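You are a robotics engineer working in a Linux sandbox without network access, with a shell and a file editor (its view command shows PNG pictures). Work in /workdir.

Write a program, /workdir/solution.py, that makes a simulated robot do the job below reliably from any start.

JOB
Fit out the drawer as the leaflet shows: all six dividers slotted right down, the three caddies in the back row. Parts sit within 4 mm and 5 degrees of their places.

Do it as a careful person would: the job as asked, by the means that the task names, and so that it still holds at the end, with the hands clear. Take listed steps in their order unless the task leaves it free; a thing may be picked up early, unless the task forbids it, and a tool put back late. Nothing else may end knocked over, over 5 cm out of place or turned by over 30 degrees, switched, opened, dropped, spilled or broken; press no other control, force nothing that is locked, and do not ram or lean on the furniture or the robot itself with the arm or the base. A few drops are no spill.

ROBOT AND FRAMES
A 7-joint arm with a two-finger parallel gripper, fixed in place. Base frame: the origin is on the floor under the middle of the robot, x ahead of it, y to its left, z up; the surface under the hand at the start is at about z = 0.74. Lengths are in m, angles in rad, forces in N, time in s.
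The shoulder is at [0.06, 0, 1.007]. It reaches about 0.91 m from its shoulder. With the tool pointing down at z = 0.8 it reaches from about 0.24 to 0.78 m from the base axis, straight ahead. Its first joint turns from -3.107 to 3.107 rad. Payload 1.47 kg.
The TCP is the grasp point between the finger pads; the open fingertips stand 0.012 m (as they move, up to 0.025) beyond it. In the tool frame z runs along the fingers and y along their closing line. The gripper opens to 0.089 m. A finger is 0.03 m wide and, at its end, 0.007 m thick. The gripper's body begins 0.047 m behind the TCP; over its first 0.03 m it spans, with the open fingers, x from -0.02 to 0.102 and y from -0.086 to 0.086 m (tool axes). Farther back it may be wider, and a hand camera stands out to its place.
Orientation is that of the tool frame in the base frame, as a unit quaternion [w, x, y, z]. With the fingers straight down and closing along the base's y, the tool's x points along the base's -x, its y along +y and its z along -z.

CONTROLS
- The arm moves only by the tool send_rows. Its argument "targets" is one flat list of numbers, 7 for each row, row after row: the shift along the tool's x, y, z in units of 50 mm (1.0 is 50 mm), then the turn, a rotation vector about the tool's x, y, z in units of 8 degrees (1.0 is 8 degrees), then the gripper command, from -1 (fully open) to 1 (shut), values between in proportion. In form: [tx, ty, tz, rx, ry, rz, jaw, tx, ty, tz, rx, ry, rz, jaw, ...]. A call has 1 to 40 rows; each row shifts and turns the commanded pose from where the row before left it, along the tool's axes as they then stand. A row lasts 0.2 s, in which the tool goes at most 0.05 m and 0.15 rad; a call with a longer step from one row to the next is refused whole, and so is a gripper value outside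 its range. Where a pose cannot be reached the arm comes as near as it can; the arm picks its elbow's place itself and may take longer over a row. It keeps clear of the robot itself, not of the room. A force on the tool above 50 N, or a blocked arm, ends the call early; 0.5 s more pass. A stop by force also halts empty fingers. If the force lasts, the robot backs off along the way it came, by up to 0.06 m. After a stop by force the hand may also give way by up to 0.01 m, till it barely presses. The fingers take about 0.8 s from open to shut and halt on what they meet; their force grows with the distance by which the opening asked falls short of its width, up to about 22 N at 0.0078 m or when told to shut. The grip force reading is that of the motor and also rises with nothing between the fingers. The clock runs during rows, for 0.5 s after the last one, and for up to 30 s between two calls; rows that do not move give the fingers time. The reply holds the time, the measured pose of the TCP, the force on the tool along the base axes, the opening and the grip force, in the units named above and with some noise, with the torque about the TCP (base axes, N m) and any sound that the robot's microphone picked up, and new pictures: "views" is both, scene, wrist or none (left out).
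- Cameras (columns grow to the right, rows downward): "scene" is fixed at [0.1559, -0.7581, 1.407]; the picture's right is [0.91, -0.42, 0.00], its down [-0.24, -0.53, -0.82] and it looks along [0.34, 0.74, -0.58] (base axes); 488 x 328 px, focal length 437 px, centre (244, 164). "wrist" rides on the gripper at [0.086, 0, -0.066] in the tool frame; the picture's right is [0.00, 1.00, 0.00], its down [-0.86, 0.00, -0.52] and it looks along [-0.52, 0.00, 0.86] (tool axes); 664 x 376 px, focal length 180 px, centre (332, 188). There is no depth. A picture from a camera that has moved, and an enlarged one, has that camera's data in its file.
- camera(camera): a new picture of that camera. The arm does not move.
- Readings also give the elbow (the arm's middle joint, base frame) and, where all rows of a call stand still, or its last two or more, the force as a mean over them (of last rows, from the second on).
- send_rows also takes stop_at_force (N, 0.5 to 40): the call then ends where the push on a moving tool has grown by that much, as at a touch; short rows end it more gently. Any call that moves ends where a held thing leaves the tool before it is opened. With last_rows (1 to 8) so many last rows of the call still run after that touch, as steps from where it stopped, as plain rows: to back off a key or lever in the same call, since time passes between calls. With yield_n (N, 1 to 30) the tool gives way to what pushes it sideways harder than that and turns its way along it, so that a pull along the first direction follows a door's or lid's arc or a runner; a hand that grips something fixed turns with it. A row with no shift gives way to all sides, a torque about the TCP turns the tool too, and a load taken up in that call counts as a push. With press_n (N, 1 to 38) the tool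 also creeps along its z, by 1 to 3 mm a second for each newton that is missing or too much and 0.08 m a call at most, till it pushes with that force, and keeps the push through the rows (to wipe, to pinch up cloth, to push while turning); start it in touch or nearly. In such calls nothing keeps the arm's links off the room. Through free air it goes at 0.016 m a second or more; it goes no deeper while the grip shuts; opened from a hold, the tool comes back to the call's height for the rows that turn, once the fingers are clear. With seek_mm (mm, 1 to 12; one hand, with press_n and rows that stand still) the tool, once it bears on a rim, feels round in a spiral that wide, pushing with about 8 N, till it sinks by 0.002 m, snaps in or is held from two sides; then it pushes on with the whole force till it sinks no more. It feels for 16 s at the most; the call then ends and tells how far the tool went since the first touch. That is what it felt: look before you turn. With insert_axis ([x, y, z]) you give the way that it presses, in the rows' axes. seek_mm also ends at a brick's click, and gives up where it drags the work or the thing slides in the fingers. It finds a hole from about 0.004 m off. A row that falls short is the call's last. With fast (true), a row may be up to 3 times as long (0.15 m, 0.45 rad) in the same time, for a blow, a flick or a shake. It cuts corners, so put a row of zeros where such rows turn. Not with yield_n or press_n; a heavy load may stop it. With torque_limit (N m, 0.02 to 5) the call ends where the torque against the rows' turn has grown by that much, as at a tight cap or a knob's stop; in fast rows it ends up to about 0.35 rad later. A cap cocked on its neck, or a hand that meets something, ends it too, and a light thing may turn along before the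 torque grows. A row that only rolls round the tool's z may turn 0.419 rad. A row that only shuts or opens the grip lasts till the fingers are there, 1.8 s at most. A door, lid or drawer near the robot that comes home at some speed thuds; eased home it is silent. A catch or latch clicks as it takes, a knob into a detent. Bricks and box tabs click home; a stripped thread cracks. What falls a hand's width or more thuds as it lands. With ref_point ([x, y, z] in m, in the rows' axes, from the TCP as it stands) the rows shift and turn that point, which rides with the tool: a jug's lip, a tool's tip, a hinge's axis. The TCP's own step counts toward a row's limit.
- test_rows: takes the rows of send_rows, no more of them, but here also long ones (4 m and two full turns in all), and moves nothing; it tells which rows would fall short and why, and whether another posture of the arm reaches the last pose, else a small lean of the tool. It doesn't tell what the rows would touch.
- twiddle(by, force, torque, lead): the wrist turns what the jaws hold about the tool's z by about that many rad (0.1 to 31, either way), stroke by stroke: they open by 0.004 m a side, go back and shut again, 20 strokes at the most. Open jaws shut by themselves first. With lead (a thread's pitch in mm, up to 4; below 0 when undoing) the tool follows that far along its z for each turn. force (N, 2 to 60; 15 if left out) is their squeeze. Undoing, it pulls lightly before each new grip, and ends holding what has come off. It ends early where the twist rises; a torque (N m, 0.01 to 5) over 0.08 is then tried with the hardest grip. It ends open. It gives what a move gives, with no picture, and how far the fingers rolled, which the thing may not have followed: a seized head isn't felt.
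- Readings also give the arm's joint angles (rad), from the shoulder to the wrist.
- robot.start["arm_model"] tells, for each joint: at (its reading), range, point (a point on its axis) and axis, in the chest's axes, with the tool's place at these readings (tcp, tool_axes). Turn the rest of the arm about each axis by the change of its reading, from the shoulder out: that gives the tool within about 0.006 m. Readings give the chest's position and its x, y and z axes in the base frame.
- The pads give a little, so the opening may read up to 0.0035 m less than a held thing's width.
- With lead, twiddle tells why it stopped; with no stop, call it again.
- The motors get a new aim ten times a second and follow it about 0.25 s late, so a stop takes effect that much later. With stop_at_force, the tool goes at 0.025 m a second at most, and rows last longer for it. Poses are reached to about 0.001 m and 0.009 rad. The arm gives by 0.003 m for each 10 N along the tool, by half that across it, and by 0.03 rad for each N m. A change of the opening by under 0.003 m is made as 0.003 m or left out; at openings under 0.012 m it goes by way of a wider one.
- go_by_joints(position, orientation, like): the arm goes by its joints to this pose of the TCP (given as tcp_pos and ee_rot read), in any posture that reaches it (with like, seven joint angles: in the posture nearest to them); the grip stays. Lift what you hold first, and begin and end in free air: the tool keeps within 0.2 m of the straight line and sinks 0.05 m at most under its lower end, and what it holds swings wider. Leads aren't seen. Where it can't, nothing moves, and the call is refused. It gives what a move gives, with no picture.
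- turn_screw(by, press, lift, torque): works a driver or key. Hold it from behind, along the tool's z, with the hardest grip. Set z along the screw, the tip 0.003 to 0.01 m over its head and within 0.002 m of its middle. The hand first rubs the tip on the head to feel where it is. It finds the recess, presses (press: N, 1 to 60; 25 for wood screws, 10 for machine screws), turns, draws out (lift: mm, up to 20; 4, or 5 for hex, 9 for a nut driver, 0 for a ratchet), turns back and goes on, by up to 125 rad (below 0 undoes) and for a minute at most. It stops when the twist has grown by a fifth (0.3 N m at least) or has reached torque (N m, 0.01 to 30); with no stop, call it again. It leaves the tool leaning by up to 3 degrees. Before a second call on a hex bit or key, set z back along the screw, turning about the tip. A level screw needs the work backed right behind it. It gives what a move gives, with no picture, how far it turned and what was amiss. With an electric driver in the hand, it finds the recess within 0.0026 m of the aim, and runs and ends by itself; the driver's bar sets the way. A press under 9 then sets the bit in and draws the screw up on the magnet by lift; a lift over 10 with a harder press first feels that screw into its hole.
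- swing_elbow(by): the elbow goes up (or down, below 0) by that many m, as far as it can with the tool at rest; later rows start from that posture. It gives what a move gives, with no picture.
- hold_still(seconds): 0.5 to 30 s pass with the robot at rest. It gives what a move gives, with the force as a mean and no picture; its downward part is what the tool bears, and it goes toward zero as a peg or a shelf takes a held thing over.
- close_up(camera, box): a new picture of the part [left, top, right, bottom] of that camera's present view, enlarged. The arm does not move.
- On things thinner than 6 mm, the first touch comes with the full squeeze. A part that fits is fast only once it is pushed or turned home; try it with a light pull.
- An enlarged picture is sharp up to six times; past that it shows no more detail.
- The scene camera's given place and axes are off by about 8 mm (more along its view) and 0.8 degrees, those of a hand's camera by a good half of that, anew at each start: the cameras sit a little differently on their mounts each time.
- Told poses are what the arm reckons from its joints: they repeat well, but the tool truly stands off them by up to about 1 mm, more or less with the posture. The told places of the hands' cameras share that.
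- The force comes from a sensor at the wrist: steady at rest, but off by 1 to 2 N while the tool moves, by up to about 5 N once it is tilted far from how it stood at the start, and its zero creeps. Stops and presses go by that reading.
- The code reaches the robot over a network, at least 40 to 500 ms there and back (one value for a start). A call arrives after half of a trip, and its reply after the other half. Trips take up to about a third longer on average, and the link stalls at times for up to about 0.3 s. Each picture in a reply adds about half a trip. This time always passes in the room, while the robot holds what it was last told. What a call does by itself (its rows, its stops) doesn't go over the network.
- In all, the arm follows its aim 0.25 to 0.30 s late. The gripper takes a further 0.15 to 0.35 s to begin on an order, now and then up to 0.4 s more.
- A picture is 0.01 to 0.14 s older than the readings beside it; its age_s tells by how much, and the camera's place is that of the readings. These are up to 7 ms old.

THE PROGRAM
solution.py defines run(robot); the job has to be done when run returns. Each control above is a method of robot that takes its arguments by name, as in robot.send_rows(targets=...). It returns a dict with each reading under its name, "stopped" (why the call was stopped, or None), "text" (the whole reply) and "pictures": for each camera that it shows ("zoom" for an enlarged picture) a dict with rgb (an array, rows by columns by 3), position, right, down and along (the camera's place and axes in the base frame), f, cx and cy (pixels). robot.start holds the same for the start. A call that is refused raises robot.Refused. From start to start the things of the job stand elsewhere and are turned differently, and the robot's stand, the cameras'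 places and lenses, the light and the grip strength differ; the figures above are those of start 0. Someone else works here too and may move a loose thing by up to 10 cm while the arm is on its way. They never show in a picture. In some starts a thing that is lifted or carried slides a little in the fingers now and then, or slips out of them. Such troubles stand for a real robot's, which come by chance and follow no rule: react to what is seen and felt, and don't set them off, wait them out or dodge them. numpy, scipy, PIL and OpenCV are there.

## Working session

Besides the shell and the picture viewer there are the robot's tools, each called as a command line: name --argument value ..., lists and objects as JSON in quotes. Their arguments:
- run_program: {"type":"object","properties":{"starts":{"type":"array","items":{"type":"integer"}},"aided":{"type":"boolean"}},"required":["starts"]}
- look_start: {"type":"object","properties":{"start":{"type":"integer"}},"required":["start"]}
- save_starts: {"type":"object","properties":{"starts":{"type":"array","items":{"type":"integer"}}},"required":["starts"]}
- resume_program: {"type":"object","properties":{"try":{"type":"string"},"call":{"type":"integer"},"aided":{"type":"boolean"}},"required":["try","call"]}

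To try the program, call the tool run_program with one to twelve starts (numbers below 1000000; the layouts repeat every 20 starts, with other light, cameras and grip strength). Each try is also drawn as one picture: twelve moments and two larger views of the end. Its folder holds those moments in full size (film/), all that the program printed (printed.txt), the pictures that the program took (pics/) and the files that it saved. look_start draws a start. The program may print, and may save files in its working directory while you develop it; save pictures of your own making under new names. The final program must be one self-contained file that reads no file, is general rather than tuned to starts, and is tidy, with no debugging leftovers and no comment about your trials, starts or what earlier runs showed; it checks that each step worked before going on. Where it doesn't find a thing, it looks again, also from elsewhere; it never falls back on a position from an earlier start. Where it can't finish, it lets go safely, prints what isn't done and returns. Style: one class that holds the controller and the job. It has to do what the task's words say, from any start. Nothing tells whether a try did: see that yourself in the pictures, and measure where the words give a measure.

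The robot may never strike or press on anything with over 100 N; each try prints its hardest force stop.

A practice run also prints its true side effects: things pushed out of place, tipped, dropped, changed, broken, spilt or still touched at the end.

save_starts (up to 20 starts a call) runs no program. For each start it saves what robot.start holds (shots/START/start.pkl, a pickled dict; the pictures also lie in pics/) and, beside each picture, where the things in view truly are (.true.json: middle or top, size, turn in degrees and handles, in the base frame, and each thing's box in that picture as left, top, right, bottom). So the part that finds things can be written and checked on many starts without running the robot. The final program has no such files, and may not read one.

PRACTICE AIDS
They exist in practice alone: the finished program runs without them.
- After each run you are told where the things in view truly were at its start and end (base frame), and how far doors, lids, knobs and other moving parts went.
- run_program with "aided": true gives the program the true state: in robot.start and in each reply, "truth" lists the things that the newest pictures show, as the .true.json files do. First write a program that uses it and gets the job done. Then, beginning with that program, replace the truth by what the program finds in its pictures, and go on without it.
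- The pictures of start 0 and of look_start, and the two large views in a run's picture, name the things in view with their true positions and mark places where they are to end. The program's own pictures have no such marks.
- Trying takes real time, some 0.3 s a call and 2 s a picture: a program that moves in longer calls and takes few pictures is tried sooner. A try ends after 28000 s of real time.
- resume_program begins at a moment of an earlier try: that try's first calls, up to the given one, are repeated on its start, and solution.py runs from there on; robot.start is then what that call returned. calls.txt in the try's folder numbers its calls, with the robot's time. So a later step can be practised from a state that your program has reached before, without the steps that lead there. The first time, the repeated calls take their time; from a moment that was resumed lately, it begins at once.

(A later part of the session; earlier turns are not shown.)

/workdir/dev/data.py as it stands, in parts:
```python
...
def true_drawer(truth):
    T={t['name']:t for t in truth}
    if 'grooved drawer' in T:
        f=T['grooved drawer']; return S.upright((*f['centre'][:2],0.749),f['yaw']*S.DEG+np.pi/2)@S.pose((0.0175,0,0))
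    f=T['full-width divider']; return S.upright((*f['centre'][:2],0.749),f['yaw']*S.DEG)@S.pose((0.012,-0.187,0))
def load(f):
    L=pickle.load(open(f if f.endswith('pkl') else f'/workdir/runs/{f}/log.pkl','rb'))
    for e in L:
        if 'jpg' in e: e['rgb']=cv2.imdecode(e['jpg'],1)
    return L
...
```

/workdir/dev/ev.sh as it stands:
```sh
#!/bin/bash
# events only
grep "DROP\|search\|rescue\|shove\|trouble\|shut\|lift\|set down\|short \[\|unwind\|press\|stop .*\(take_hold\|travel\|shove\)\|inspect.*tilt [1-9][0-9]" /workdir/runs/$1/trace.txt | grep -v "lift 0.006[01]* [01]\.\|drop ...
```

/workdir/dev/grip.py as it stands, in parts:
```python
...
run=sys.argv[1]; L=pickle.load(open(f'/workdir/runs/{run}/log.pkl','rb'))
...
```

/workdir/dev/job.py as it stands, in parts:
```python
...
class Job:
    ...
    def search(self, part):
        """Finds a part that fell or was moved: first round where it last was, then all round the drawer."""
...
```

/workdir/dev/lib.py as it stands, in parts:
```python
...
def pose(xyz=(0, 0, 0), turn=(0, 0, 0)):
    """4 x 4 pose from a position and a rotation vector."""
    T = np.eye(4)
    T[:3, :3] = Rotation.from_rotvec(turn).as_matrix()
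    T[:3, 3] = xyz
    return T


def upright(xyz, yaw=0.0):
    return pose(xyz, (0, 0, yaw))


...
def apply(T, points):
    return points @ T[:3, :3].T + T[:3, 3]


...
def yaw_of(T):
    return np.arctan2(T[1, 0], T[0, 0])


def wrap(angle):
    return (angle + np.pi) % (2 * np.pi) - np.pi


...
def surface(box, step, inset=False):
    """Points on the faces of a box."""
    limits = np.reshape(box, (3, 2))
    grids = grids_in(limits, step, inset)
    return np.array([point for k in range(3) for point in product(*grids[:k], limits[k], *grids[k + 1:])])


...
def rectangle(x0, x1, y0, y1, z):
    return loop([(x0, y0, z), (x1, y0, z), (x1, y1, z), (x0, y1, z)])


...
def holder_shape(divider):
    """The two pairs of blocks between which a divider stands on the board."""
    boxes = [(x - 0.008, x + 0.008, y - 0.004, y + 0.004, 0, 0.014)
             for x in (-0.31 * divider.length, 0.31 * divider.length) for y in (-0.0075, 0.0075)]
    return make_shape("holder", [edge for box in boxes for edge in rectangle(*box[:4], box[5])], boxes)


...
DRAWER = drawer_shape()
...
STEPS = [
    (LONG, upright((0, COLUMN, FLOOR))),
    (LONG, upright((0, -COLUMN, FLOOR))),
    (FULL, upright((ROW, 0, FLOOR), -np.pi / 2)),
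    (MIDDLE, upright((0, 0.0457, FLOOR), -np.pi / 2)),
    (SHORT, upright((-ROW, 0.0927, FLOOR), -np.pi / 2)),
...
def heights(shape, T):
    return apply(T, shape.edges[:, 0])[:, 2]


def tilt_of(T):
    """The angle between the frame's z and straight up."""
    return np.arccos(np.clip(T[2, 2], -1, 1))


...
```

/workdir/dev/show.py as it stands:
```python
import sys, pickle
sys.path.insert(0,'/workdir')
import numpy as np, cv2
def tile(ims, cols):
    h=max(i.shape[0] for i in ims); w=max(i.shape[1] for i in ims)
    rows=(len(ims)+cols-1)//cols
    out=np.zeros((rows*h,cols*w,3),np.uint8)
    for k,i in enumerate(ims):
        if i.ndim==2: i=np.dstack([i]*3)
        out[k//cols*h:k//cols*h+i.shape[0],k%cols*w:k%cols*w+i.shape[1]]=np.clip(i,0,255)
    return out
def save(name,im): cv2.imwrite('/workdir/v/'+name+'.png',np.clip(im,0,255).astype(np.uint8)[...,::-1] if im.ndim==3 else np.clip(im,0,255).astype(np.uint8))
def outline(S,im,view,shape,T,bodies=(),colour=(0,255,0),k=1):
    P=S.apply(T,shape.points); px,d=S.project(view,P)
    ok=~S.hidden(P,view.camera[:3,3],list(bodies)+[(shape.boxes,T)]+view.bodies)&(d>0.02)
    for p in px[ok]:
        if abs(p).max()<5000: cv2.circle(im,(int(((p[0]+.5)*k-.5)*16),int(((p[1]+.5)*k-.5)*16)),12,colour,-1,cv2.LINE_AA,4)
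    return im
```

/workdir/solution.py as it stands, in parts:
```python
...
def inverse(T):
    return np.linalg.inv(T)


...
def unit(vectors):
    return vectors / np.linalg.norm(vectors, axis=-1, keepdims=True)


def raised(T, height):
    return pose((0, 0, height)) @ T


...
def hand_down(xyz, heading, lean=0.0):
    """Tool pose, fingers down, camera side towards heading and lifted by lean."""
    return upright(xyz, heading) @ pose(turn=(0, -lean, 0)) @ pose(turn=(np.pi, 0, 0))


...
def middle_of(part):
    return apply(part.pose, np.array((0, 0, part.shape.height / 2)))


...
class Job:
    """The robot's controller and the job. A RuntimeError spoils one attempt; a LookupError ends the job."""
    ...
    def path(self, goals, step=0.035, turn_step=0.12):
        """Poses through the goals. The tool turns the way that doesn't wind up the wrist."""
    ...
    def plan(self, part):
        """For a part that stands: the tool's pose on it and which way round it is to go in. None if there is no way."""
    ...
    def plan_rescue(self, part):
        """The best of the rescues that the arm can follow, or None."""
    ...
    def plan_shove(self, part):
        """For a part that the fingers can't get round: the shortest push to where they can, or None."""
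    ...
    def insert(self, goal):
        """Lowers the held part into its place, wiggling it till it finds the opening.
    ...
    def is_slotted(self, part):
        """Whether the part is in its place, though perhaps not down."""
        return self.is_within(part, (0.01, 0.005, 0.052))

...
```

View /workdir/v/a.png

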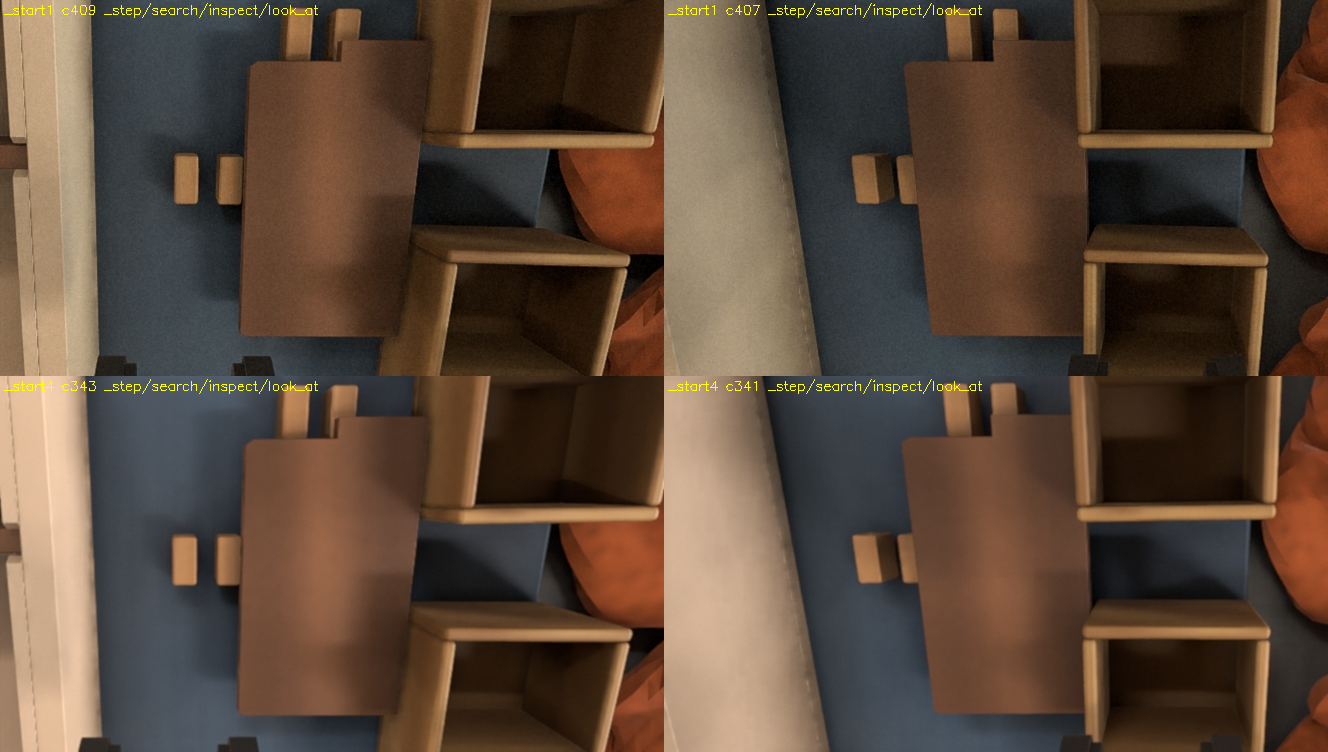

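```bash
cd /workdir/dev; for s in 5 6 7; do echo == $s; ./ev.sh 039_start$s | tail -14; done; tail -c 700 ../runs/039_start6/trace.txt; tail -3 ../runs/039_start6/calls.txt | cut -c1-300; python t19.py 039_start8 022_start8
```

```text
== 5
 shut 0.0067 [0.2, 3.8, 0.5]
 lift 0.0064 1.3
 set down [-0.51 0.46 -1.55] 0.0061 [0.5, 0.4, 0.9]
 search ['0.92 422 1.15', '0.92 422 1.15', '0.67 158 0.63', '0.92 422 1.15', '0.68 155 0.66']
 inspect 0.94 301 at [220.19 35.3 32.11] tilt 90
 rescue cost 85 rest tilt 0 [124. -0. 66.] w 6 open 0.035 tilts [48, 45] tcp [101.28 0. 49.28] z [-0.71 -0. -0.71]
 shut 0.0253 [1.4, -1.3, 5.2]
 lift 0.0221 -3.1
 lift 0.0157 -3.0
 stop 140 299.0 MAIN/do_step/rescue/lift/move stopped in row 8: the force on the tool changed by as much a []
! trouble 301.9 long divider the long divider didn't come up freely
 inspect 0.09 28 at [246.33 98.3 30.39] tilt 110
 search ['0.94 693 2.23', '0.94 693 2.23', '0.94 696 2.23', '0.94 693 2.23', '0.94 696 2.23']
 inspect 0.81 259 at [236.58 55.08 -1.32] tilt 90
== 6
 lift 0.0 -0.1
 stop 90 161.1 MAIN/do_step/rescue/lift/move stopped in row 1: the held thing left the tool; the commande []
! trouble 163.6 long divider the long divider didn't come up freely
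 inspect 0.27 84 at [ -9.9 243.58 76.82] tilt 153
 search ['0.80 379 0.93', '0.80 379 0.93', '0.80 377 0.93']
 inspect 0.72 234 at [-11.05 199.92 1.25] tilt 42
 rescue cost 8 rest tilt 0 [ 20. 144. 66.] w 6 open 0.014 tilts [42, 0] tcp [-36. 0. 46.5] z [ 0. 0. -1.]
 shut 0.0061 [-0.5, -2.0, 2.4]
 short [ 0.5 -5.12 -1.73 29.83 10.29 -30.8 ] [-0.66 -0.53 1.02 2.48 0.56 1.01 -0.05] []
! trouble 220.7 long divider the arm fell short
! unwind 220.7 [-0.66 -0.53 1.02 2.48 0.56 1.01 -0.05]
 self.unwind()
 File "solution.py", line 910, in unwind
 trace('! unwind', self.reply['time'], np.array(self.reply['joint angles'])) #dbg
== 7
 lift 0.0562 0.3
 set down [ 0.98 0.37 -0.69] 0.0562 [-1.3, 1.3, 0.3]
 inspect 0.82 294 at [-38.97 -81.07 74.95] tilt 88
 rescue cost 64 rest tilt 0 [-124. -0. 66.] w 6 open 0.05 tilts [45, 30] tcp [-40.75 0. 47.77] z [-0.5 -0. -0.87]
 stop 90 217.1 MAIN/do_step/rescue/take_hold/grip stopped in row 1: the held thing left the tool; the commande []
 shut 0.0183 [0.2, 4.5, 10.3]
 lift 0.0125 -6.8
 lift 0.0059 0.5
 short [ 5.24 -4.84 -9.52 17.98 -18.08 18.28] [ 0.72 0.03 -0.05 2.22 -0.65 0.92 1.88] []
! trouble 226.4 long divider the arm fell short
! unwind 226.4 [ 0.72 0.03 -0.05 2.22 -0.65 0.92 1.88]
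 self.unwind()
 File "solution.py", line 910, in unwind
 trace('! unwind', self.reply['time'], np.array(self.reply['joint angles'])) #dbg
File "solution.py", line 1539, in run
    self.do_step(shape, place)
    ~~~~~~~~~~~~^^^^^^^^^^^^^^
  File "solution.py", line 1494, in do_step
    self.unwind()
    ~~~~~~~~~~~^^
  File "solution.py", line 910, in unwind
    trace('! unwind', self.reply['time'], np.array(self.reply['joint angles'])) #dbg
    ~~~~~^^^^^^^^^^^^^^^^^^^^^^^^^^^^^^^^^^^^^^^^^^^^^^^^^^^^^^^^^^^^^^^^^^^^^^
  File "solution.py", line 1555, in trace
    if str(a[0]).startswith('!') and 'dropped' not in a: print(*a)
                                     ^^^^^^^^^^^^^^^^^^
ValueError: The truth value of an array with more than one element is ambiguous. Use a.any() or a.all()

! end: calls 116 pics 40 time 220.7 cpu 42
114 212.5 s send_rows
115 212.6 s camera
116 220.7 s send_rows
039_start8 long divider mid [-5. 99. 41.] x [ 0.96 -0.1  -0.25] z [-0.09 -1.    0.03] r 0.53
      NO WAY 0.8s
022_start8 short divider mid [-89.  95.  45.] x [-0.7   0.35  0.62] z [ 0.26  0.94 -0.23] r 0.42
      NO WAY 5.6s
```

```bash
which gcc cc clang g++ tcc; python -c "import numba" 2>&1; cd /workdir/dev; cat mkdrops.py | head -30; cat data.py | head -40; grep -h "slipped out\|left the tool" ../runs/0{1,2,3}*/trace.txt | grep -v "rescue" | cut -c1-130 | head -50
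```

```text
Traceback (most recent call last):
  File "<string>", line 1, in <module>
    import numba
ModuleNotFoundError: No module named 'numba'
from data import *
D=[]
for run in sorted(glob.glob('../runs/019_*')):
    L=[e for e in load(run.split('/')[-1]) if e.get('note')]
    for i in range(0,len(L),3):
        es=L[i:i+3]
        for e in es: e.pop('rgb')
        D.append(dict(run=run.split('/')[-1],es=es))
L=load('018_start6')[-3:]
for e in L:
    e.pop('rgb'); e['note']=('caddy',np.array([0.33,-0.27,0.78])); e['parts']=[(n,(None if n=='caddy' and P[1,3]<-0.15 else P)) for n,P in e['parts']]
D.append(dict(run='018_start6',es=L))
pickle.dump(D,open('drops.pkl','wb'))
ims=[]
for k,d in enumerate(D):
    e=d['es'][0]; im=cv2.imdecode(e['jpg'],1); im=cv2.resize(im,(400,226),interpolation=cv2.INTER_AREA)
    cv2.putText(im,'%d %s'%(k,e['note'][0][:6]),(3,16),0,0.6,(255,255,0),2); ims.append(im)
print(len(D)); save('a',tile(ims[:16],4)); save('b',tile(ims[16:],4))
import sys; sys.path.insert(0,'/workdir/dev')
import pickle, json, glob, time, numpy as np, cv2
import lib as S
from show import *
np.set_printoptions(precision=2,suppress=True,linewidth=170)
CAMERA_IN_TOOL = S.pose((0.0863, 0, -0.066)) @ S.pose(turn=(0, -0.5439, 0)) @ S.pose(turn=(0, 0, np.pi / 2))
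def view(e,mount=None,hand=True,opening=None):
    told=np.eye(4); told[:3,:3]=S.Rotation.from_matrix(np.array([e[k] for k in ('right','down','along')]).T).as_matrix(); told[:3,3]=e['position']
    if mount is None: mount=e.get('mount',np.eye(4))
    tool=told@S.inverse(CAMERA_IN_TOOL)
    return S.Record(rgb=e['rgb'],image=cv2.GaussianBlur(e['rgb'].astype('f4'),(0,0),0.7),told=told,tool=tool,camera=told@mount,focal=e['f'],centre=np.array([e['cx'],e['cy']])-.5,
        bodies=[(S.hand_boxes(e.get('opening',opening)),tool)] if hand else [])
def true_drawer(truth):
    T={t['name']:t for t in truth}
    if 'grooved drawer' in T:
        f=T['grooved drawer']; return S.upright((*f['centre'][:2],0.749),f['yaw']*S.DEG+np.pi/2)@S.pose((0.0175,0,0))
    f=T['full-width divider']; return S.upright((*f['centre'][:2],0.749),f['yaw']*S.DEG)@S.pose((0.012,-0.187,0))
def load(f):
    L=pickle.load(open(f if f.endswith('pkl') else f'/workdir/runs/{f}/log.pkl','rb'))
    for e in L:
        if 'jpg' in e: e['rgb']=cv2.imdecode(e['jpg'],1)
    return L
SH={'long divider':S.LONG,'full-width divider':S.FULL,'middle divider':S.MIDDLE,'short divider':S.SHORT,'oak caddy':S.CADDY}
def true_parts(truth):
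    return [(SH[t['name']],S.upright((*t['centre'][:2],0.749),t['yaw']*S.DEG+(t['name']=='oak caddy')*np.pi/2)) for t in truth if t['name'] in SH]
   stop 67 113.0 MAIN/do_step/pick_up/travel/move stopped in row 3: the held thing left the tool; the commande []
! trouble 113.0 long divider stopped in row 3: the held thing left the tool; the commanded pose is now the measured one
   stop 280 375.7 MAIN/do_step/insert/travel/move stopped in row 7: the held thing left the tool; the commande ['heard: thud']
! trouble 375.7 caddy stopped in row 7: the held thing left the tool; the commanded pose is now the measured one
   stop 174 236.7 MAIN/do_step/insert/travel/move stopped in row 5: the held thing left the tool; the commande ['heard: thud']
! trouble 236.7 short divider stopped in row 5: the held thing left the tool; the commanded pose is now the me
   stop 469 756.1 MAIN/do_step/insert/travel/move stopped in row 5: the held thing left the tool; the commande ['heard: thud']
! trouble 756.1 caddy stopped in row 5: the held thing left the tool; the commanded pose is now the me
   stop 232 359.3 MAIN/do_step/insert/travel/move stopped in row 5: the held thing left the tool; the commande []
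! trouble 359.3 full-width divider stopped in row 5: the held thing left the tool; the commanded pose is now the me
   stop 244 438.3 MAIN/do_step/pick_up/travel/move stopped in row 3: the held thing left the tool; the commande []
! trouble 438.3 caddy stopped in row 3: the held thing left the tool; the commanded pose is now the me
   stop 320 567.5 MAIN/do_step/pick_up/travel/move stopped in row 3: the held thing left the tool; the commande []
! trouble 567.5 caddy stopped in row 3: the held thing left the tool; the commanded pose is now the me
   stop 168 273.8 MAIN/do_step/insert/travel/move stopped in row 5: the held thing left the tool; the commande ['heard: thud']
! trouble 273.8 short divider stopped in row 5: the held thing left the tool; the commanded pose is now the me
   stop 282 483.0 MAIN/do_step/pick_up/travel/move stopped in row 3: the held thing left the tool; the commande []
! trouble 483.0 caddy stopped in row 3: the held thing left the tool; the commanded pose is now the me
! trouble 628.1 caddy the caddy slipped out
   stop 70 113.8 MAIN/do_step/insert/travel/move stopped in row 5: the held thing left the tool; the commande ['heard: thud']
! trouble 113.8 long divider stopped in row 5: the held thing left the tool; the commanded pose is now the me
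   stop 118 214.3 MAIN/do_step/pick_up/travel/move stopped in row 3: the held thing left the tool; the commande []
! trouble 214.3 full-width divider stopped in row 3: the held thing left the tool; the commanded pose is now the me
   stop 380 736.6 MAIN/do_step/pick_up/travel/move stopped in row 3: the held thing left the tool; the commande []
! trouble 736.6 caddy stopped in row 3: the held thing left the tool; the commanded pose is now the me
   stop 294 564.2 MAIN/do_step/pick_up/travel/move stopped in row 3: the held thing left the tool; the commande []
! trouble 564.2 short divider stopped in row 3: the held thing left the tool; the commanded pose is now the mewhich: no gcc in (/usr/local/sbin:/usr/local/bin:/usr/sbin:/usr/bin:/sbin:/bin)
which: no cc in (/usr/local/sbin:/usr/local/bin:/usr/sbin:/usr/bin:/sbin:/bin)
which: no clang in (/usr/local/sbin:/usr/local/bin:/usr/sbin:/usr/bin:/sbin:/bin)
which: no g++ in (/usr/local/sbin:/usr/local/bin:/usr/sbin:/usr/bin:/sbin:/bin)
which: no tcc in (/usr/local/sbin:/usr/local/bin:/usr/sbin:/usr/bin:/sbin:/bin)
```

```bash
cd /workdir/dev; grep "^found" ../runs/039_start1/trace.txt | cut -c1-110; grep -h "^cal" ../runs/030_*/trace.txt | cut -c1-150 | head -3; ls ../shots | wc -l
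cat > sim.py <<'EOF'
"""sim.py N: a crude batched rigid-body model of dropped parts in the drawer's frame -> simdrops.pkl"""
import sys, pickle, time, numpy as np
import lib as S
from scipy.spatial.transform import Rotation as Ro
KIT=[(S.LONG,S.upright((-.012,.227,0))),(S.LONG,S.upright((-.012,.267,0))),(S.FULL,S.upright((-.012,.187,0))),(S.MIDDLE,S.upright((-.012,-.19,0))),
     (S.SHORT,S.upright((-.0757,-.225,0))),(S.SHORT,S.upright((.0517,-.225,0))),
     (S.CADDY,S.upright((.104,-.284,0),np.pi/2)),(S.CADDY,S.upright((-.012,-.284,0),np.pi/2)),(S.CADDY,S.upright((-.128,-.284,0),np.pi/2))]
def boxes_for(k):
    B=list(S.DRAWER.boxes)+[np.array([(-.186,.163),(-.311,.283),(-.05,0)]),np.array([(-.5,.5),(-.6,.6),(-.06,-.009)]),
       np.array([(-.12,.12),(-.5,-.325),(-.05,.025)]),np.array([(-.12,.12),(.30,.5),(-.05,.025)])]
    add=lambda sh,T: B.extend(np.sort(S.apply(T,b.T).T) for b in sh.boxes)
    for i,(sh,T) in enumerate(KIT):
        if sh is not S.CADDY: add(S.holder_shape(sh),T)
        if i<k: add(*S.STEPS[i])
        if i>k: add(sh,T)
    return np.array(B)
LO=np.array([-.33,-.45,-.03]); DIM=np.array([660,900,120])
def simulate(k,R,p,v,w,T=1.3,dt=4e-4,mu=.55):
    sh=KIT[k][0]; B=boxes_for(k); G=np.full(DIM,-1,np.int8)
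    for i in np.argsort(-np.prod(B[:,:,1]-B[:,:,0],1))[::-1]:
        a,b=np.clip(np.floor((B[i,:,0]-LO)*1000).astype(int),0,DIM),np.clip(np.ceil((B[i,:,1]-LO)*1000).astype(int),0,DIM)
        G[a[0]:b[0],a[1]:b[1],a[2]:b[2]]=i
    G[0]=G[-1]=-1;G[:,0]=G[:,-1]=-1;G[:,:,-1]=-1
    P=np.unique(np.round(np.concatenate([S.surface(b,.011) for b in sh.boxes]+[sh.points]),4),axis=0)
    if sh is S.CADDY: P=P[(np.abs(P[:,0])>.027)|(np.abs(P[:,1])>.0425)|(P[:,2]<1e-4)|(P[:,2]>.045)]
    vol=np.prod(sh.boxes[:,:,1]-sh.boxes[:,:,0],1); cen=sh.boxes.mean(2); com=vol@cen/vol.sum()
    sq=vol@((cen-com)**2+(sh.boxes[:,:,1]-sh.boxes[:,:,0])**2/12)/vol.sum(); I=sq.sum()-sq
    P=(P-com).astype('f4'); p=p+R@com; N=len(p); live=np.arange(N); calm=np.zeros(N); Gf=G.ravel()
    for it in range(int(T/dt)):
        if it%50==0:
            calm=np.where((np.linalg.norm(v,axis=1)<.004)&(np.linalg.norm(w,axis=1)<.08),calm+1,0); live=np.flatnonzero(calm<5)
            if not len(live): break
        Rl,pl,vl,wl=R[live],p[live],v[live],w[live]; n=len(live)
        r=P@Rl.transpose(0,2,1).astype('f4'); X=r+(pl-LO)[:,None].astype('f4')
        idx=np.clip((X*1000).astype('i4'),0,(DIM-1).astype('i4')); hit=Gf[(idx[...,0]*DIM[1]+idx[...,1])*DIM[2]+idx[...,2]]
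        b,j=np.nonzero(hit>=0); F=np.zeros((n,3)); M=np.zeros((n,3))
        if len(b):
            x=X[b,j]+LO; bx=B[hit[b,j]]; d=np.concatenate([x-bx[:,:,0],bx[:,:,1]-x],1); d[:,2]+=1
            ok=d.min(1)>0; b,j,d=b[ok],j[ok],d[ok]; f=d.argmin(1); dep=d.min(1); nr=np.r_[-np.eye(3),np.eye(3)][f]
            rr=r[b,j].astype(float); u=vl[b]+np.cross(wl[b],rr); un=(u*nr).sum(1); ut=u-un[:,None]*nr
            share=1/np.bincount(b*6+f,minlength=6*n)[b*6+f]*.25
            fn=np.maximum(9e5*dep-1100*un*np.minimum(dep/5e-5,1),0)*share
            s=np.linalg.norm(ut,axis=1)+1e-9; ft=np.minimum(mu*fn,s*share*1500)
            ff=fn[:,None]*nr-ut*(ft/s)[:,None]; mm=np.cross(rr,ff)
            for a in range(3): F[:,a]=np.bincount(b,ff[:,a],n); M[:,a]=np.bincount(b,mm[:,a],n)
        vl=vl+dt*(F+(0,0,-9.81)); wb=np.einsum('nji,nj->ni',Rl,wl); mb=np.einsum('nji,nj->ni',Rl,M)
        wb=wb+dt*(mb-np.cross(wb,I*wb))/I; wl=np.einsum('nij,nj->ni',Rl,wb)
        R[live]=Ro.from_rotvec(wl*dt).as_matrix()@Rl; p[live]=pl+dt*vl; v[live]=vl; w[live]=wl
    out=np.tile(np.eye(4),(N,1,1)); out[:,:3,:3]=R; out[:,:3,3]=p-R@com
    return out,calm>=5
def starts(k,N,rng):
    sh,A=KIT[k]; R,p,v,w,kind=[],[],[],[],[]
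    for _ in range(N):
        G=S.STEPS[k][1]; d=G[:3,3]-A[:3,3]; d[2]=0; turn=S.wrap(S.yaw_of(G)-S.yaw_of(A))
        if not sh.cut_end: turn=(turn+np.pi/2)%np.pi-np.pi/2
        if abs(abs(turn)-np.pi/2)<.1 and not sh.cut_end: turn*=rng.choice((-1,1))
        dur=max(np.linalg.norm(d)/.175,abs(turn)/.6); u=rng.random()
        if u<.35: t=0; h=rng.uniform(.03,.11); vel=(0,0,.1); om=0; kind.append('lift')
        else:
            t=min(rng.uniform(.1,.7)/dur,1) if u<.85 else rng.random(); h=.1; vel=d/dur; om=turn/dur; kind.append('early' if u<.85 else 'late')
        T=S.upright(A[:3,3]+t*d+(0,0,h),S.yaw_of(A)+t*turn)@S.pose(rng.normal(0,.0005,3),rng.normal(0,(.01,.03,.01)))
        R.append(T[:3,:3]);p.append(T[:3,3]);v.append(np.array(vel)+rng.normal(0,.01,3));w.append(np.array((0,0,om))+rng.normal(0,.25,3))
    return [np.array(a,float) for a in (R,p,v,w)],kind
def job(a):
    k,N=a; t=time.time(); st,kind=starts(k,N,np.random.default_rng(k)); out,calm=simulate(k,*st)
    print(k,'%.0fs'%(time.time()-t),'calm',calm.sum(),'tilts',np.histogram([S.tilt_of(T)/S.DEG for T in out],[0,15,60,120,165,181])[0],flush=True)
    return [dict(k=k,pose=T,kind=c,calm=q) for T,c,q in zip(out,kind,calm)]
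if __name__=='__main__':
    from multiprocessing import Pool
    with Pool(2) as pool: D=sum(pool.map(job,[(k,int(sys.argv[1])) for k in range(9)],1),[])
    pickle.dump(D,open('simdrops.pkl','wb'))
EOF
export OMP_NUM_THREADS=1 OPENBLAS_NUM_THREADS=1; time python sim.py 40
```

```text
found long divider [ -12.02  267.19    0.06    0.83   -1.63 3141.36] 0.90 [-0.2  -0.26]
found long divider [ -12.08  227.13   -0.06    2.29    0.21 3141.41] 0.90 [-0.18 -0.24]
found full-width divider [ -12.08  187.02   -0.4     0.26    0.62 3141.57] 0.88 [-0.34 -0.32]
found caddy [  -12.04  -284.42     0.11    -2.91    -1.35 -1571.  ] 0.91 [-0.31 -0.45]
found caddy [  104.28  -284.37    -0.08    -0.21    -1.95 -1568.98] 0.82 [-0.32 -0.44]
found middle divider [ -12.08 -190.34    0.49   -2.45    1.17    0.91] 0.89 [-0.31 -0.3 ]
found caddy [ -128.39  -284.38     0.07    -1.9     -0.31 -1569.84] 0.80 [-0.3  -0.41]
found short divider [  62.91 -225.41    0.16   -3.73    0.93   -1.75] 0.86 [-0.33 -0.31]
found short divider [ -86.87 -225.39    0.38   -3.72    1.07    3.45] 0.80 [-0.33 -0.31]
cal 6 0.93 [-4.19 -0.59 -3.04 -9.19  7.45  1.65] [462.1  -43.82 749.08   0.13  -0.64   1.  ]
cal 6 0.94 [-0.43 -2.04  7.88  1.88  5.16  6.55] [357.48 366.88 748.15  -0.75   1.93 786.45]
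cal 6 0.96 [-1.74 -0.52  0.51 -0.16  0.38 -1.82] [465.67 330.89 749.64   0.48  -0.78 784.72]
20
1 5s calm 23 tilts [17  8 15  0  0]
0 5s calm 24 tilts [15 10 15  0  0]
3 2s calm 33 tilts [12 13 15  0  0]
2 3s calm 34 tilts [ 9 13 18  0  0]
4 2s calm 23 tilts [ 9  9 21  1  0]
5 2s calm 25 tilts [ 7 12 20  1  0]
7 2s calm 32 tilts [32  6  2  0  0]
6 3s calm 30 tilts [31  4  5  0  0]
8 2s calm 37 tilts [26  5  9  0  0]
real	0m15.039s
user	0m26.354s
sys	0m0.933s
```

```bash
cd /workdir/dev; sed -i 's/(-.0757,-.225,0)/(-.087,-.2254,0)/; s/(.0517,-.225,0)/(.063,-.2254,0)/' sim.py; export OMP_NUM_THREADS=1 OPENBLAS_NUM_THREADS=1; python sim.py 40 >/dev/null
cat > t22.py <<'EOF'
"""t22.py [ids | k=N | fails]: offline planner coverage on simulated drops"""
import sys, time, numpy as np, os, pickle, json, glob
sys.path.insert(0,'/workdir'); sys.path.insert(0,'/workdir/dev')
import data, sim
os.chdir('/tmp')
import solution as S
VERB=[False]
S.trace=lambda *a: VERB[0] and print('     ',*a)
DR=[]
for n in range(20):
    t=sum([json.load(open(f)) for f in sorted(glob.glob(f'/workdir/shots/{n}/pics/*.true.json'))],[]) if isinstance(json.load(open(sorted(glob.glob(f'/workdir/shots/{n}/pics/*.true.json'))[0])),list) else None
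    DR.append(data.true_drawer(t))
D=pickle.load(open('/workdir/dev/simdrops.pkl','rb'))
def make(i):
    d=D[i]; k=d['k']; j=S.Job.__new__(S.Job); j.drawer=j.board=DR[i%20]; j.shoulder=np.array([.06,0,1.007]); j.held=None; j.holders=[]; j.parts=[]
    for n,((sh,place),(_,st)) in enumerate(zip(S.STEPS,sim.KIT)):
        j.parts.append(S.Record(shape=sh,pose=j.drawer@(place if n<k else d['pose'] if n==k else st),lost=False,stand=j.drawer@st,place=place,done=n<k,tried=[],presses=0))
        if sh is not S.CADDY: j.holders.append(S.Record(shape=S.holder_shape(sh),pose=j.drawer@st))
    j.aim=j.tool=S.raised(j.drawer@S.hand_down((0,0,0),0),.25); j.reachable=lambda *g: True
    return j,j.parts[k]
def describe(j,part):
    L=S.inverse(j.drawer)@part.pose
    return '%s mid %s x %s z %s r %.2f'%(part.shape.name[:5],np.round(S.apply(S.inverse(j.drawer),S.middle_of(part))*1000),np.round(L[:3,0],2),np.round(L[:3,2],2),np.hypot(*part.pose[:2,3]))
def solve(i):
    j,part=make(i); desc=describe(j,part); seq=''; t=time.time(); worst=0
    if VERB[0]: print(i,desc)
    for n in range(6):
        t1=time.time()
        if j.is_slotted(part) or j.plan(part): seq+='.'; break
        if r:=j.plan_rescue(part): part.pose=r[1].settled; seq+='R' if j.cost<1000 else 'r'
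        elif r:=j.plan_shove(part): part.pose=S.pose(r.shift-0.015*S.unit(r.shift))@part.pose; seq+='S'
        elif hasattr(j,'plan_room') and (r:=j.plan_room(part)): r[0].pose=r[2].settled; seq+='M'
        else: seq+='X'; break
        worst=max(worst,time.time()-t1)
    return i,seq,desc,max(worst,time.time()-t1)
if __name__=='__main__':
    from multiprocessing import Pool
    import collections
    a=sys.argv[1:]
    if a and a[0].isdigit():
        VERB[0]=True
        for i in a: print(solve(int(i))[1::2])
        sys.exit()
    old=pickle.load(open('/tmp/t22.pkl','rb')) if a else {}
    ids=[i for i in range(len(D)) if not a or (a[0]=='fails' and old[i][0][-1]!='.') or (a[0]=='odd' and old[i][0].strip('R.')) or (a[0].startswith('k=') and str(D[i]['k']) in a[0][2:])]
    with Pool(2) as p: res=p.map(solve,ids,1)
    for i,*r in res: old[i]=r
    pickle.dump(old,open('/tmp/t22.pkl','wb'))
    for k in range(9): print(k,dict(collections.Counter(old[i][0] for i in old if D[i]['k']==k).most_common()))
    print('fail',sum(v[0][-1]!='.' for v in old.values()),'of',len(old),'worst time %.0f'%max(v[2] for v in old.values()))
EOF
time python t22.py
```

```text
Traceback (most recent call last):
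  File "/workdir/dev/t22.py", line 12, in <module>
    DR.append(data.true_drawer(t))
              ~~~~~~~~~~~~~~~~^^^
  File "/workdir/dev/data.py", line 14, in true_drawer
    T={t['name']:t for t in truth}
                            ^^^^^
TypeError: 'NoneType' object is not iterable

real	0m0.421s
user	0m0.391s
sys	0m0.028s
```

```bash
cd /workdir/dev; ls ../shots/0/pics; head -c 200 ../shots/0/pics/*scene.true.json; python - <<'EOF'
import re
s=open('t22.py').read()
i=s.index("    t=sum("); e=s.index("\n",i)
s=s[:i]+"    t=[x for f in sorted(glob.glob(f'/workdir/shots/{n}/pics/*.true.json')) for x in next(v for v in json.load(open(f)).values() if isinstance(v,list) and (not v or isinstance(v[0],dict)))]"+s[e:]
open('t22.py','w').write(s)
EOF
export OMP_NUM_THREADS=1 OPENBLAS_NUM_THREADS=1; time python t22.py
```

```text
000_scene.json
000_scene.png
000_scene.true.json
000_wrist.json
000_wrist.png
000_wrist.true.json
{"time_s": 0.0, "things": [{"name": "long divider", "centre": [0.45, 0.272, 0.777], "size": [0.243, 0.006, 0.056], "yaw": 0.0, "tilt": 0, "foot_top_z": [0.749, 0.805], "box": [142, 112, 227, 144]}, {"0 {'R.': 17, 'SR.': 16, '.': 5, 'SSR.': 1, 'SRR.': 1}
1 {'R.': 13, '.': 10, 'SR.': 9, 'RR.': 6, 'SRR.': 2}
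2 {'R.': 23, '.': 9, 'RR.': 6, 'SRR.': 1, 'SR.': 1}
3 {'R.': 14, '.': 10, 'RR.': 7, 'SR.': 7, 'X': 2}
4 {'X': 11, 'RR.': 9, 'R.': 8, '.': 5, 'SR.': 4, 'SRR.': 3}
5 {'X': 9, '.': 9, 'R.': 8, 'SRR.': 5, 'RR.': 4, 'SrRR.': 3, 'SX': 1, 'SR.': 1}
6 {'.': 27, 'R.': 13}
7 {'.': 31, 'R.': 9}
8 {'.': 25, 'R.': 15}
fail 23 of 360 worst time 50
real	6m5.924s
user	12m3.286s
sys	0m2.445s
```

```bash
cd /workdir/dev; cat > t23.py <<'EOF'
"""t23.py PATTERN: list and draw the simulated drops whose plan matches"""
import pickle, sys, re, numpy as np, cv2, sim, lib as S
from show import *
old=pickle.load(open('/tmp/t22.pkl','rb')); D=pickle.load(open('simdrops.pkl','rb'))
ids=[i for i in old if re.search(sys.argv[1],old[i][0])] if not sys.argv[1][0].isdigit() else list(map(int,sys.argv[1].split(',')))
ims=[]
for i in ids[:int(sys.argv[2]) if len(sys.argv)>2 else 24]:
    d=D[i]; sh=sim.KIT[d['k']][0]; c=S.apply(d['pose'],np.array((0,0,.028))); im=np.full((230,260,3),255,np.uint8); sc=1500*min(1,.13/sh.length)
    P=lambda p:np.rint(np.c_[130-(p[:,1]-c[1])*sc,115-(p[:,0]-c[0])*sc]).astype(np.int32)
    for b in sorted(sim.boxes_for(d['k']),key=lambda b:b[2,1]):
        q=P(b[:2].T); g=int(np.clip(235-b[2,1]*2200,0,255)); cv2.rectangle(im,tuple(map(int,q[0])),tuple(map(int,q[1])),(g,g,g),-1)
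    for e in sh.edges:
        p=S.apply(d['pose'],e); q=P(p); z=np.clip(p[:,2].mean()/.07,0,1); cv2.line(im,tuple(map(int,q[0])),tuple(map(int,q[1])),(int(255*(1-z)),60,int(255*z)),1,cv2.LINE_AA)
    h=S.heights(sh,d['pose']); cv2.putText(im,'%d %s z%d-%d t%d'%(i,old[i][0],h.min()*1000,h.max()*1000,S.tilt_of(d['pose'])/S.DEG),(3,14),0,.5,(0,150,0),2); cv2.rectangle(im,(0,0),(259,229),(0,0,0)); ims.append(im)
save('a',tile(ims,6)); print(len(ids))
EOF
python t23.py X
```

```text
23
```

View /workdir/v/a.png

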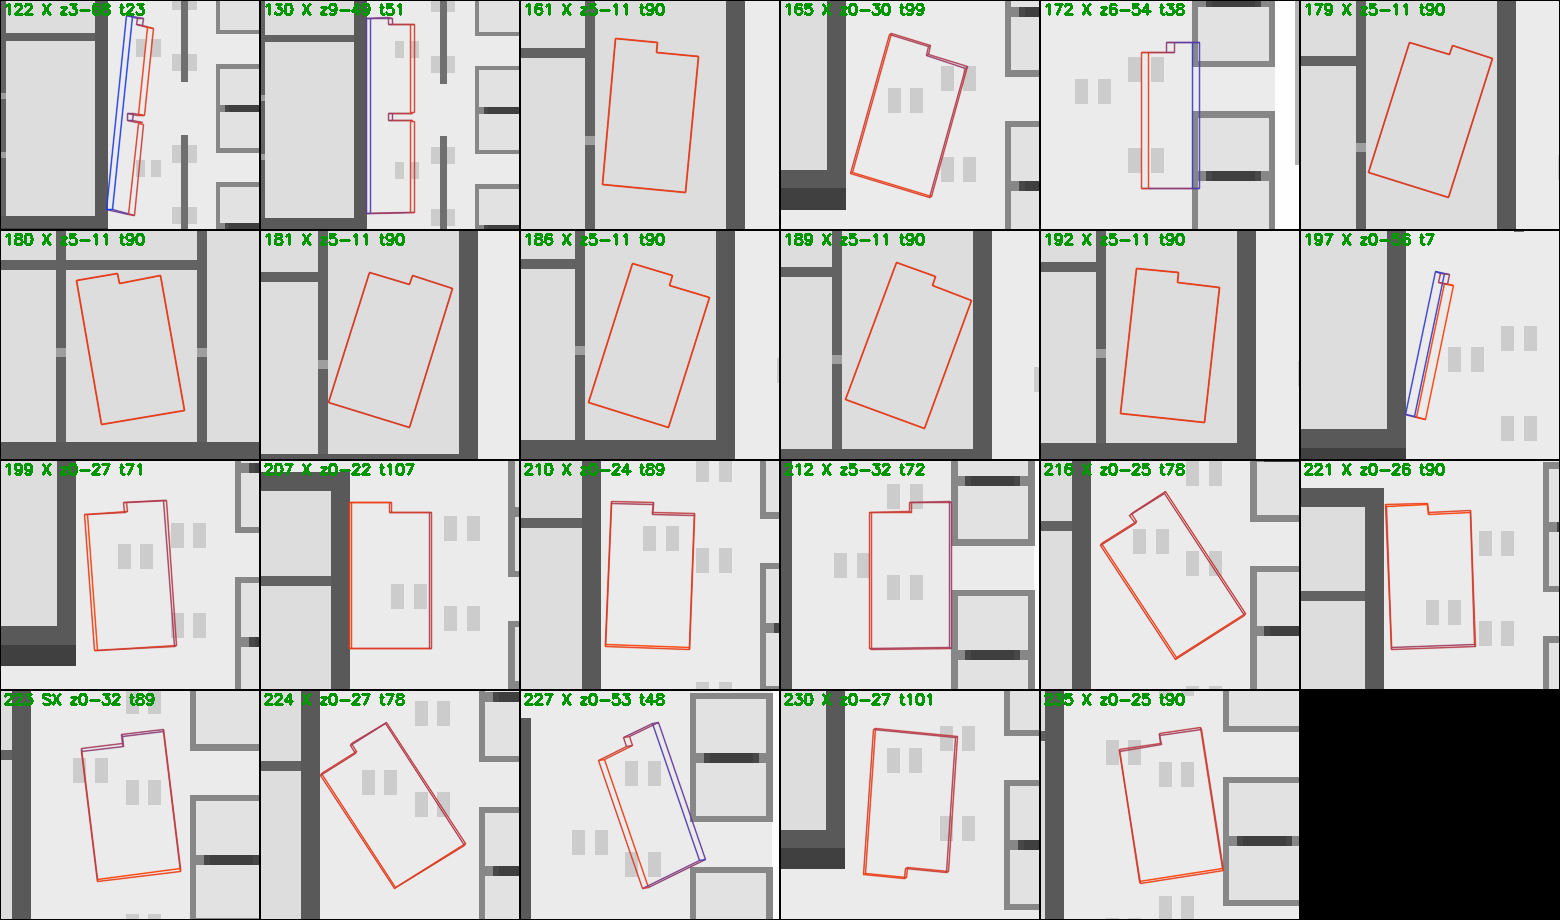

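```bash
cd /workdir/dev; python - <<'EOF'
import pickle,subprocess
old=pickle.load(open('/tmp/t22.pkl','rb'))
ids=[i for i in old if 'S' in old[i][0] and old[i][0][-1]=='.']
sel=ids[::2][:30]
subprocess.run(['python','t23.py',','.join(map(str,sel)),'30'])
EOF
head -20 grip.py | cut -c1-160
```

```text
27
from data import *
BY={s.name:s for s in S.SHAPES}
run=sys.argv[1]; L=pickle.load(open(f'/workdir/runs/{run}/log.pkl','rb'))
if len(sys.argv)==2:
    for e in L: print(e['call'],e['time'],e['tag'][13:],e['held'] and e['held'][0][:5], end=' | ') if 'pick_up' in e['tag'] else 0
    sys.exit()
ims=[]
for c in map(int,sys.argv[2:]):
    e=[e for e in L if e['call']>=c and e['held']][0]; e['rgb']=cv2.imdecode(e['jpg'],1); v=view(e); sh=BY[e['held'][0]]
    nxt=[g for g in L if g['call']>=e['call'] and 'check_grip' in g['tag']][0]
    im=cv2.resize(e['rgb'],None,fx=1.5,fy=1.5,interpolation=cv2.INTER_CUBIC)
    outline(S,im,v,sh,v.tool@nxt['held'][1],k=1.5)
    cv2.putText(im,'c%d %s'%(e['call'],e['tag'][-28:]),(4,14),0,0.5,(255,255,0),1); ims.append(im)
save('a',tile(ims,2))
```

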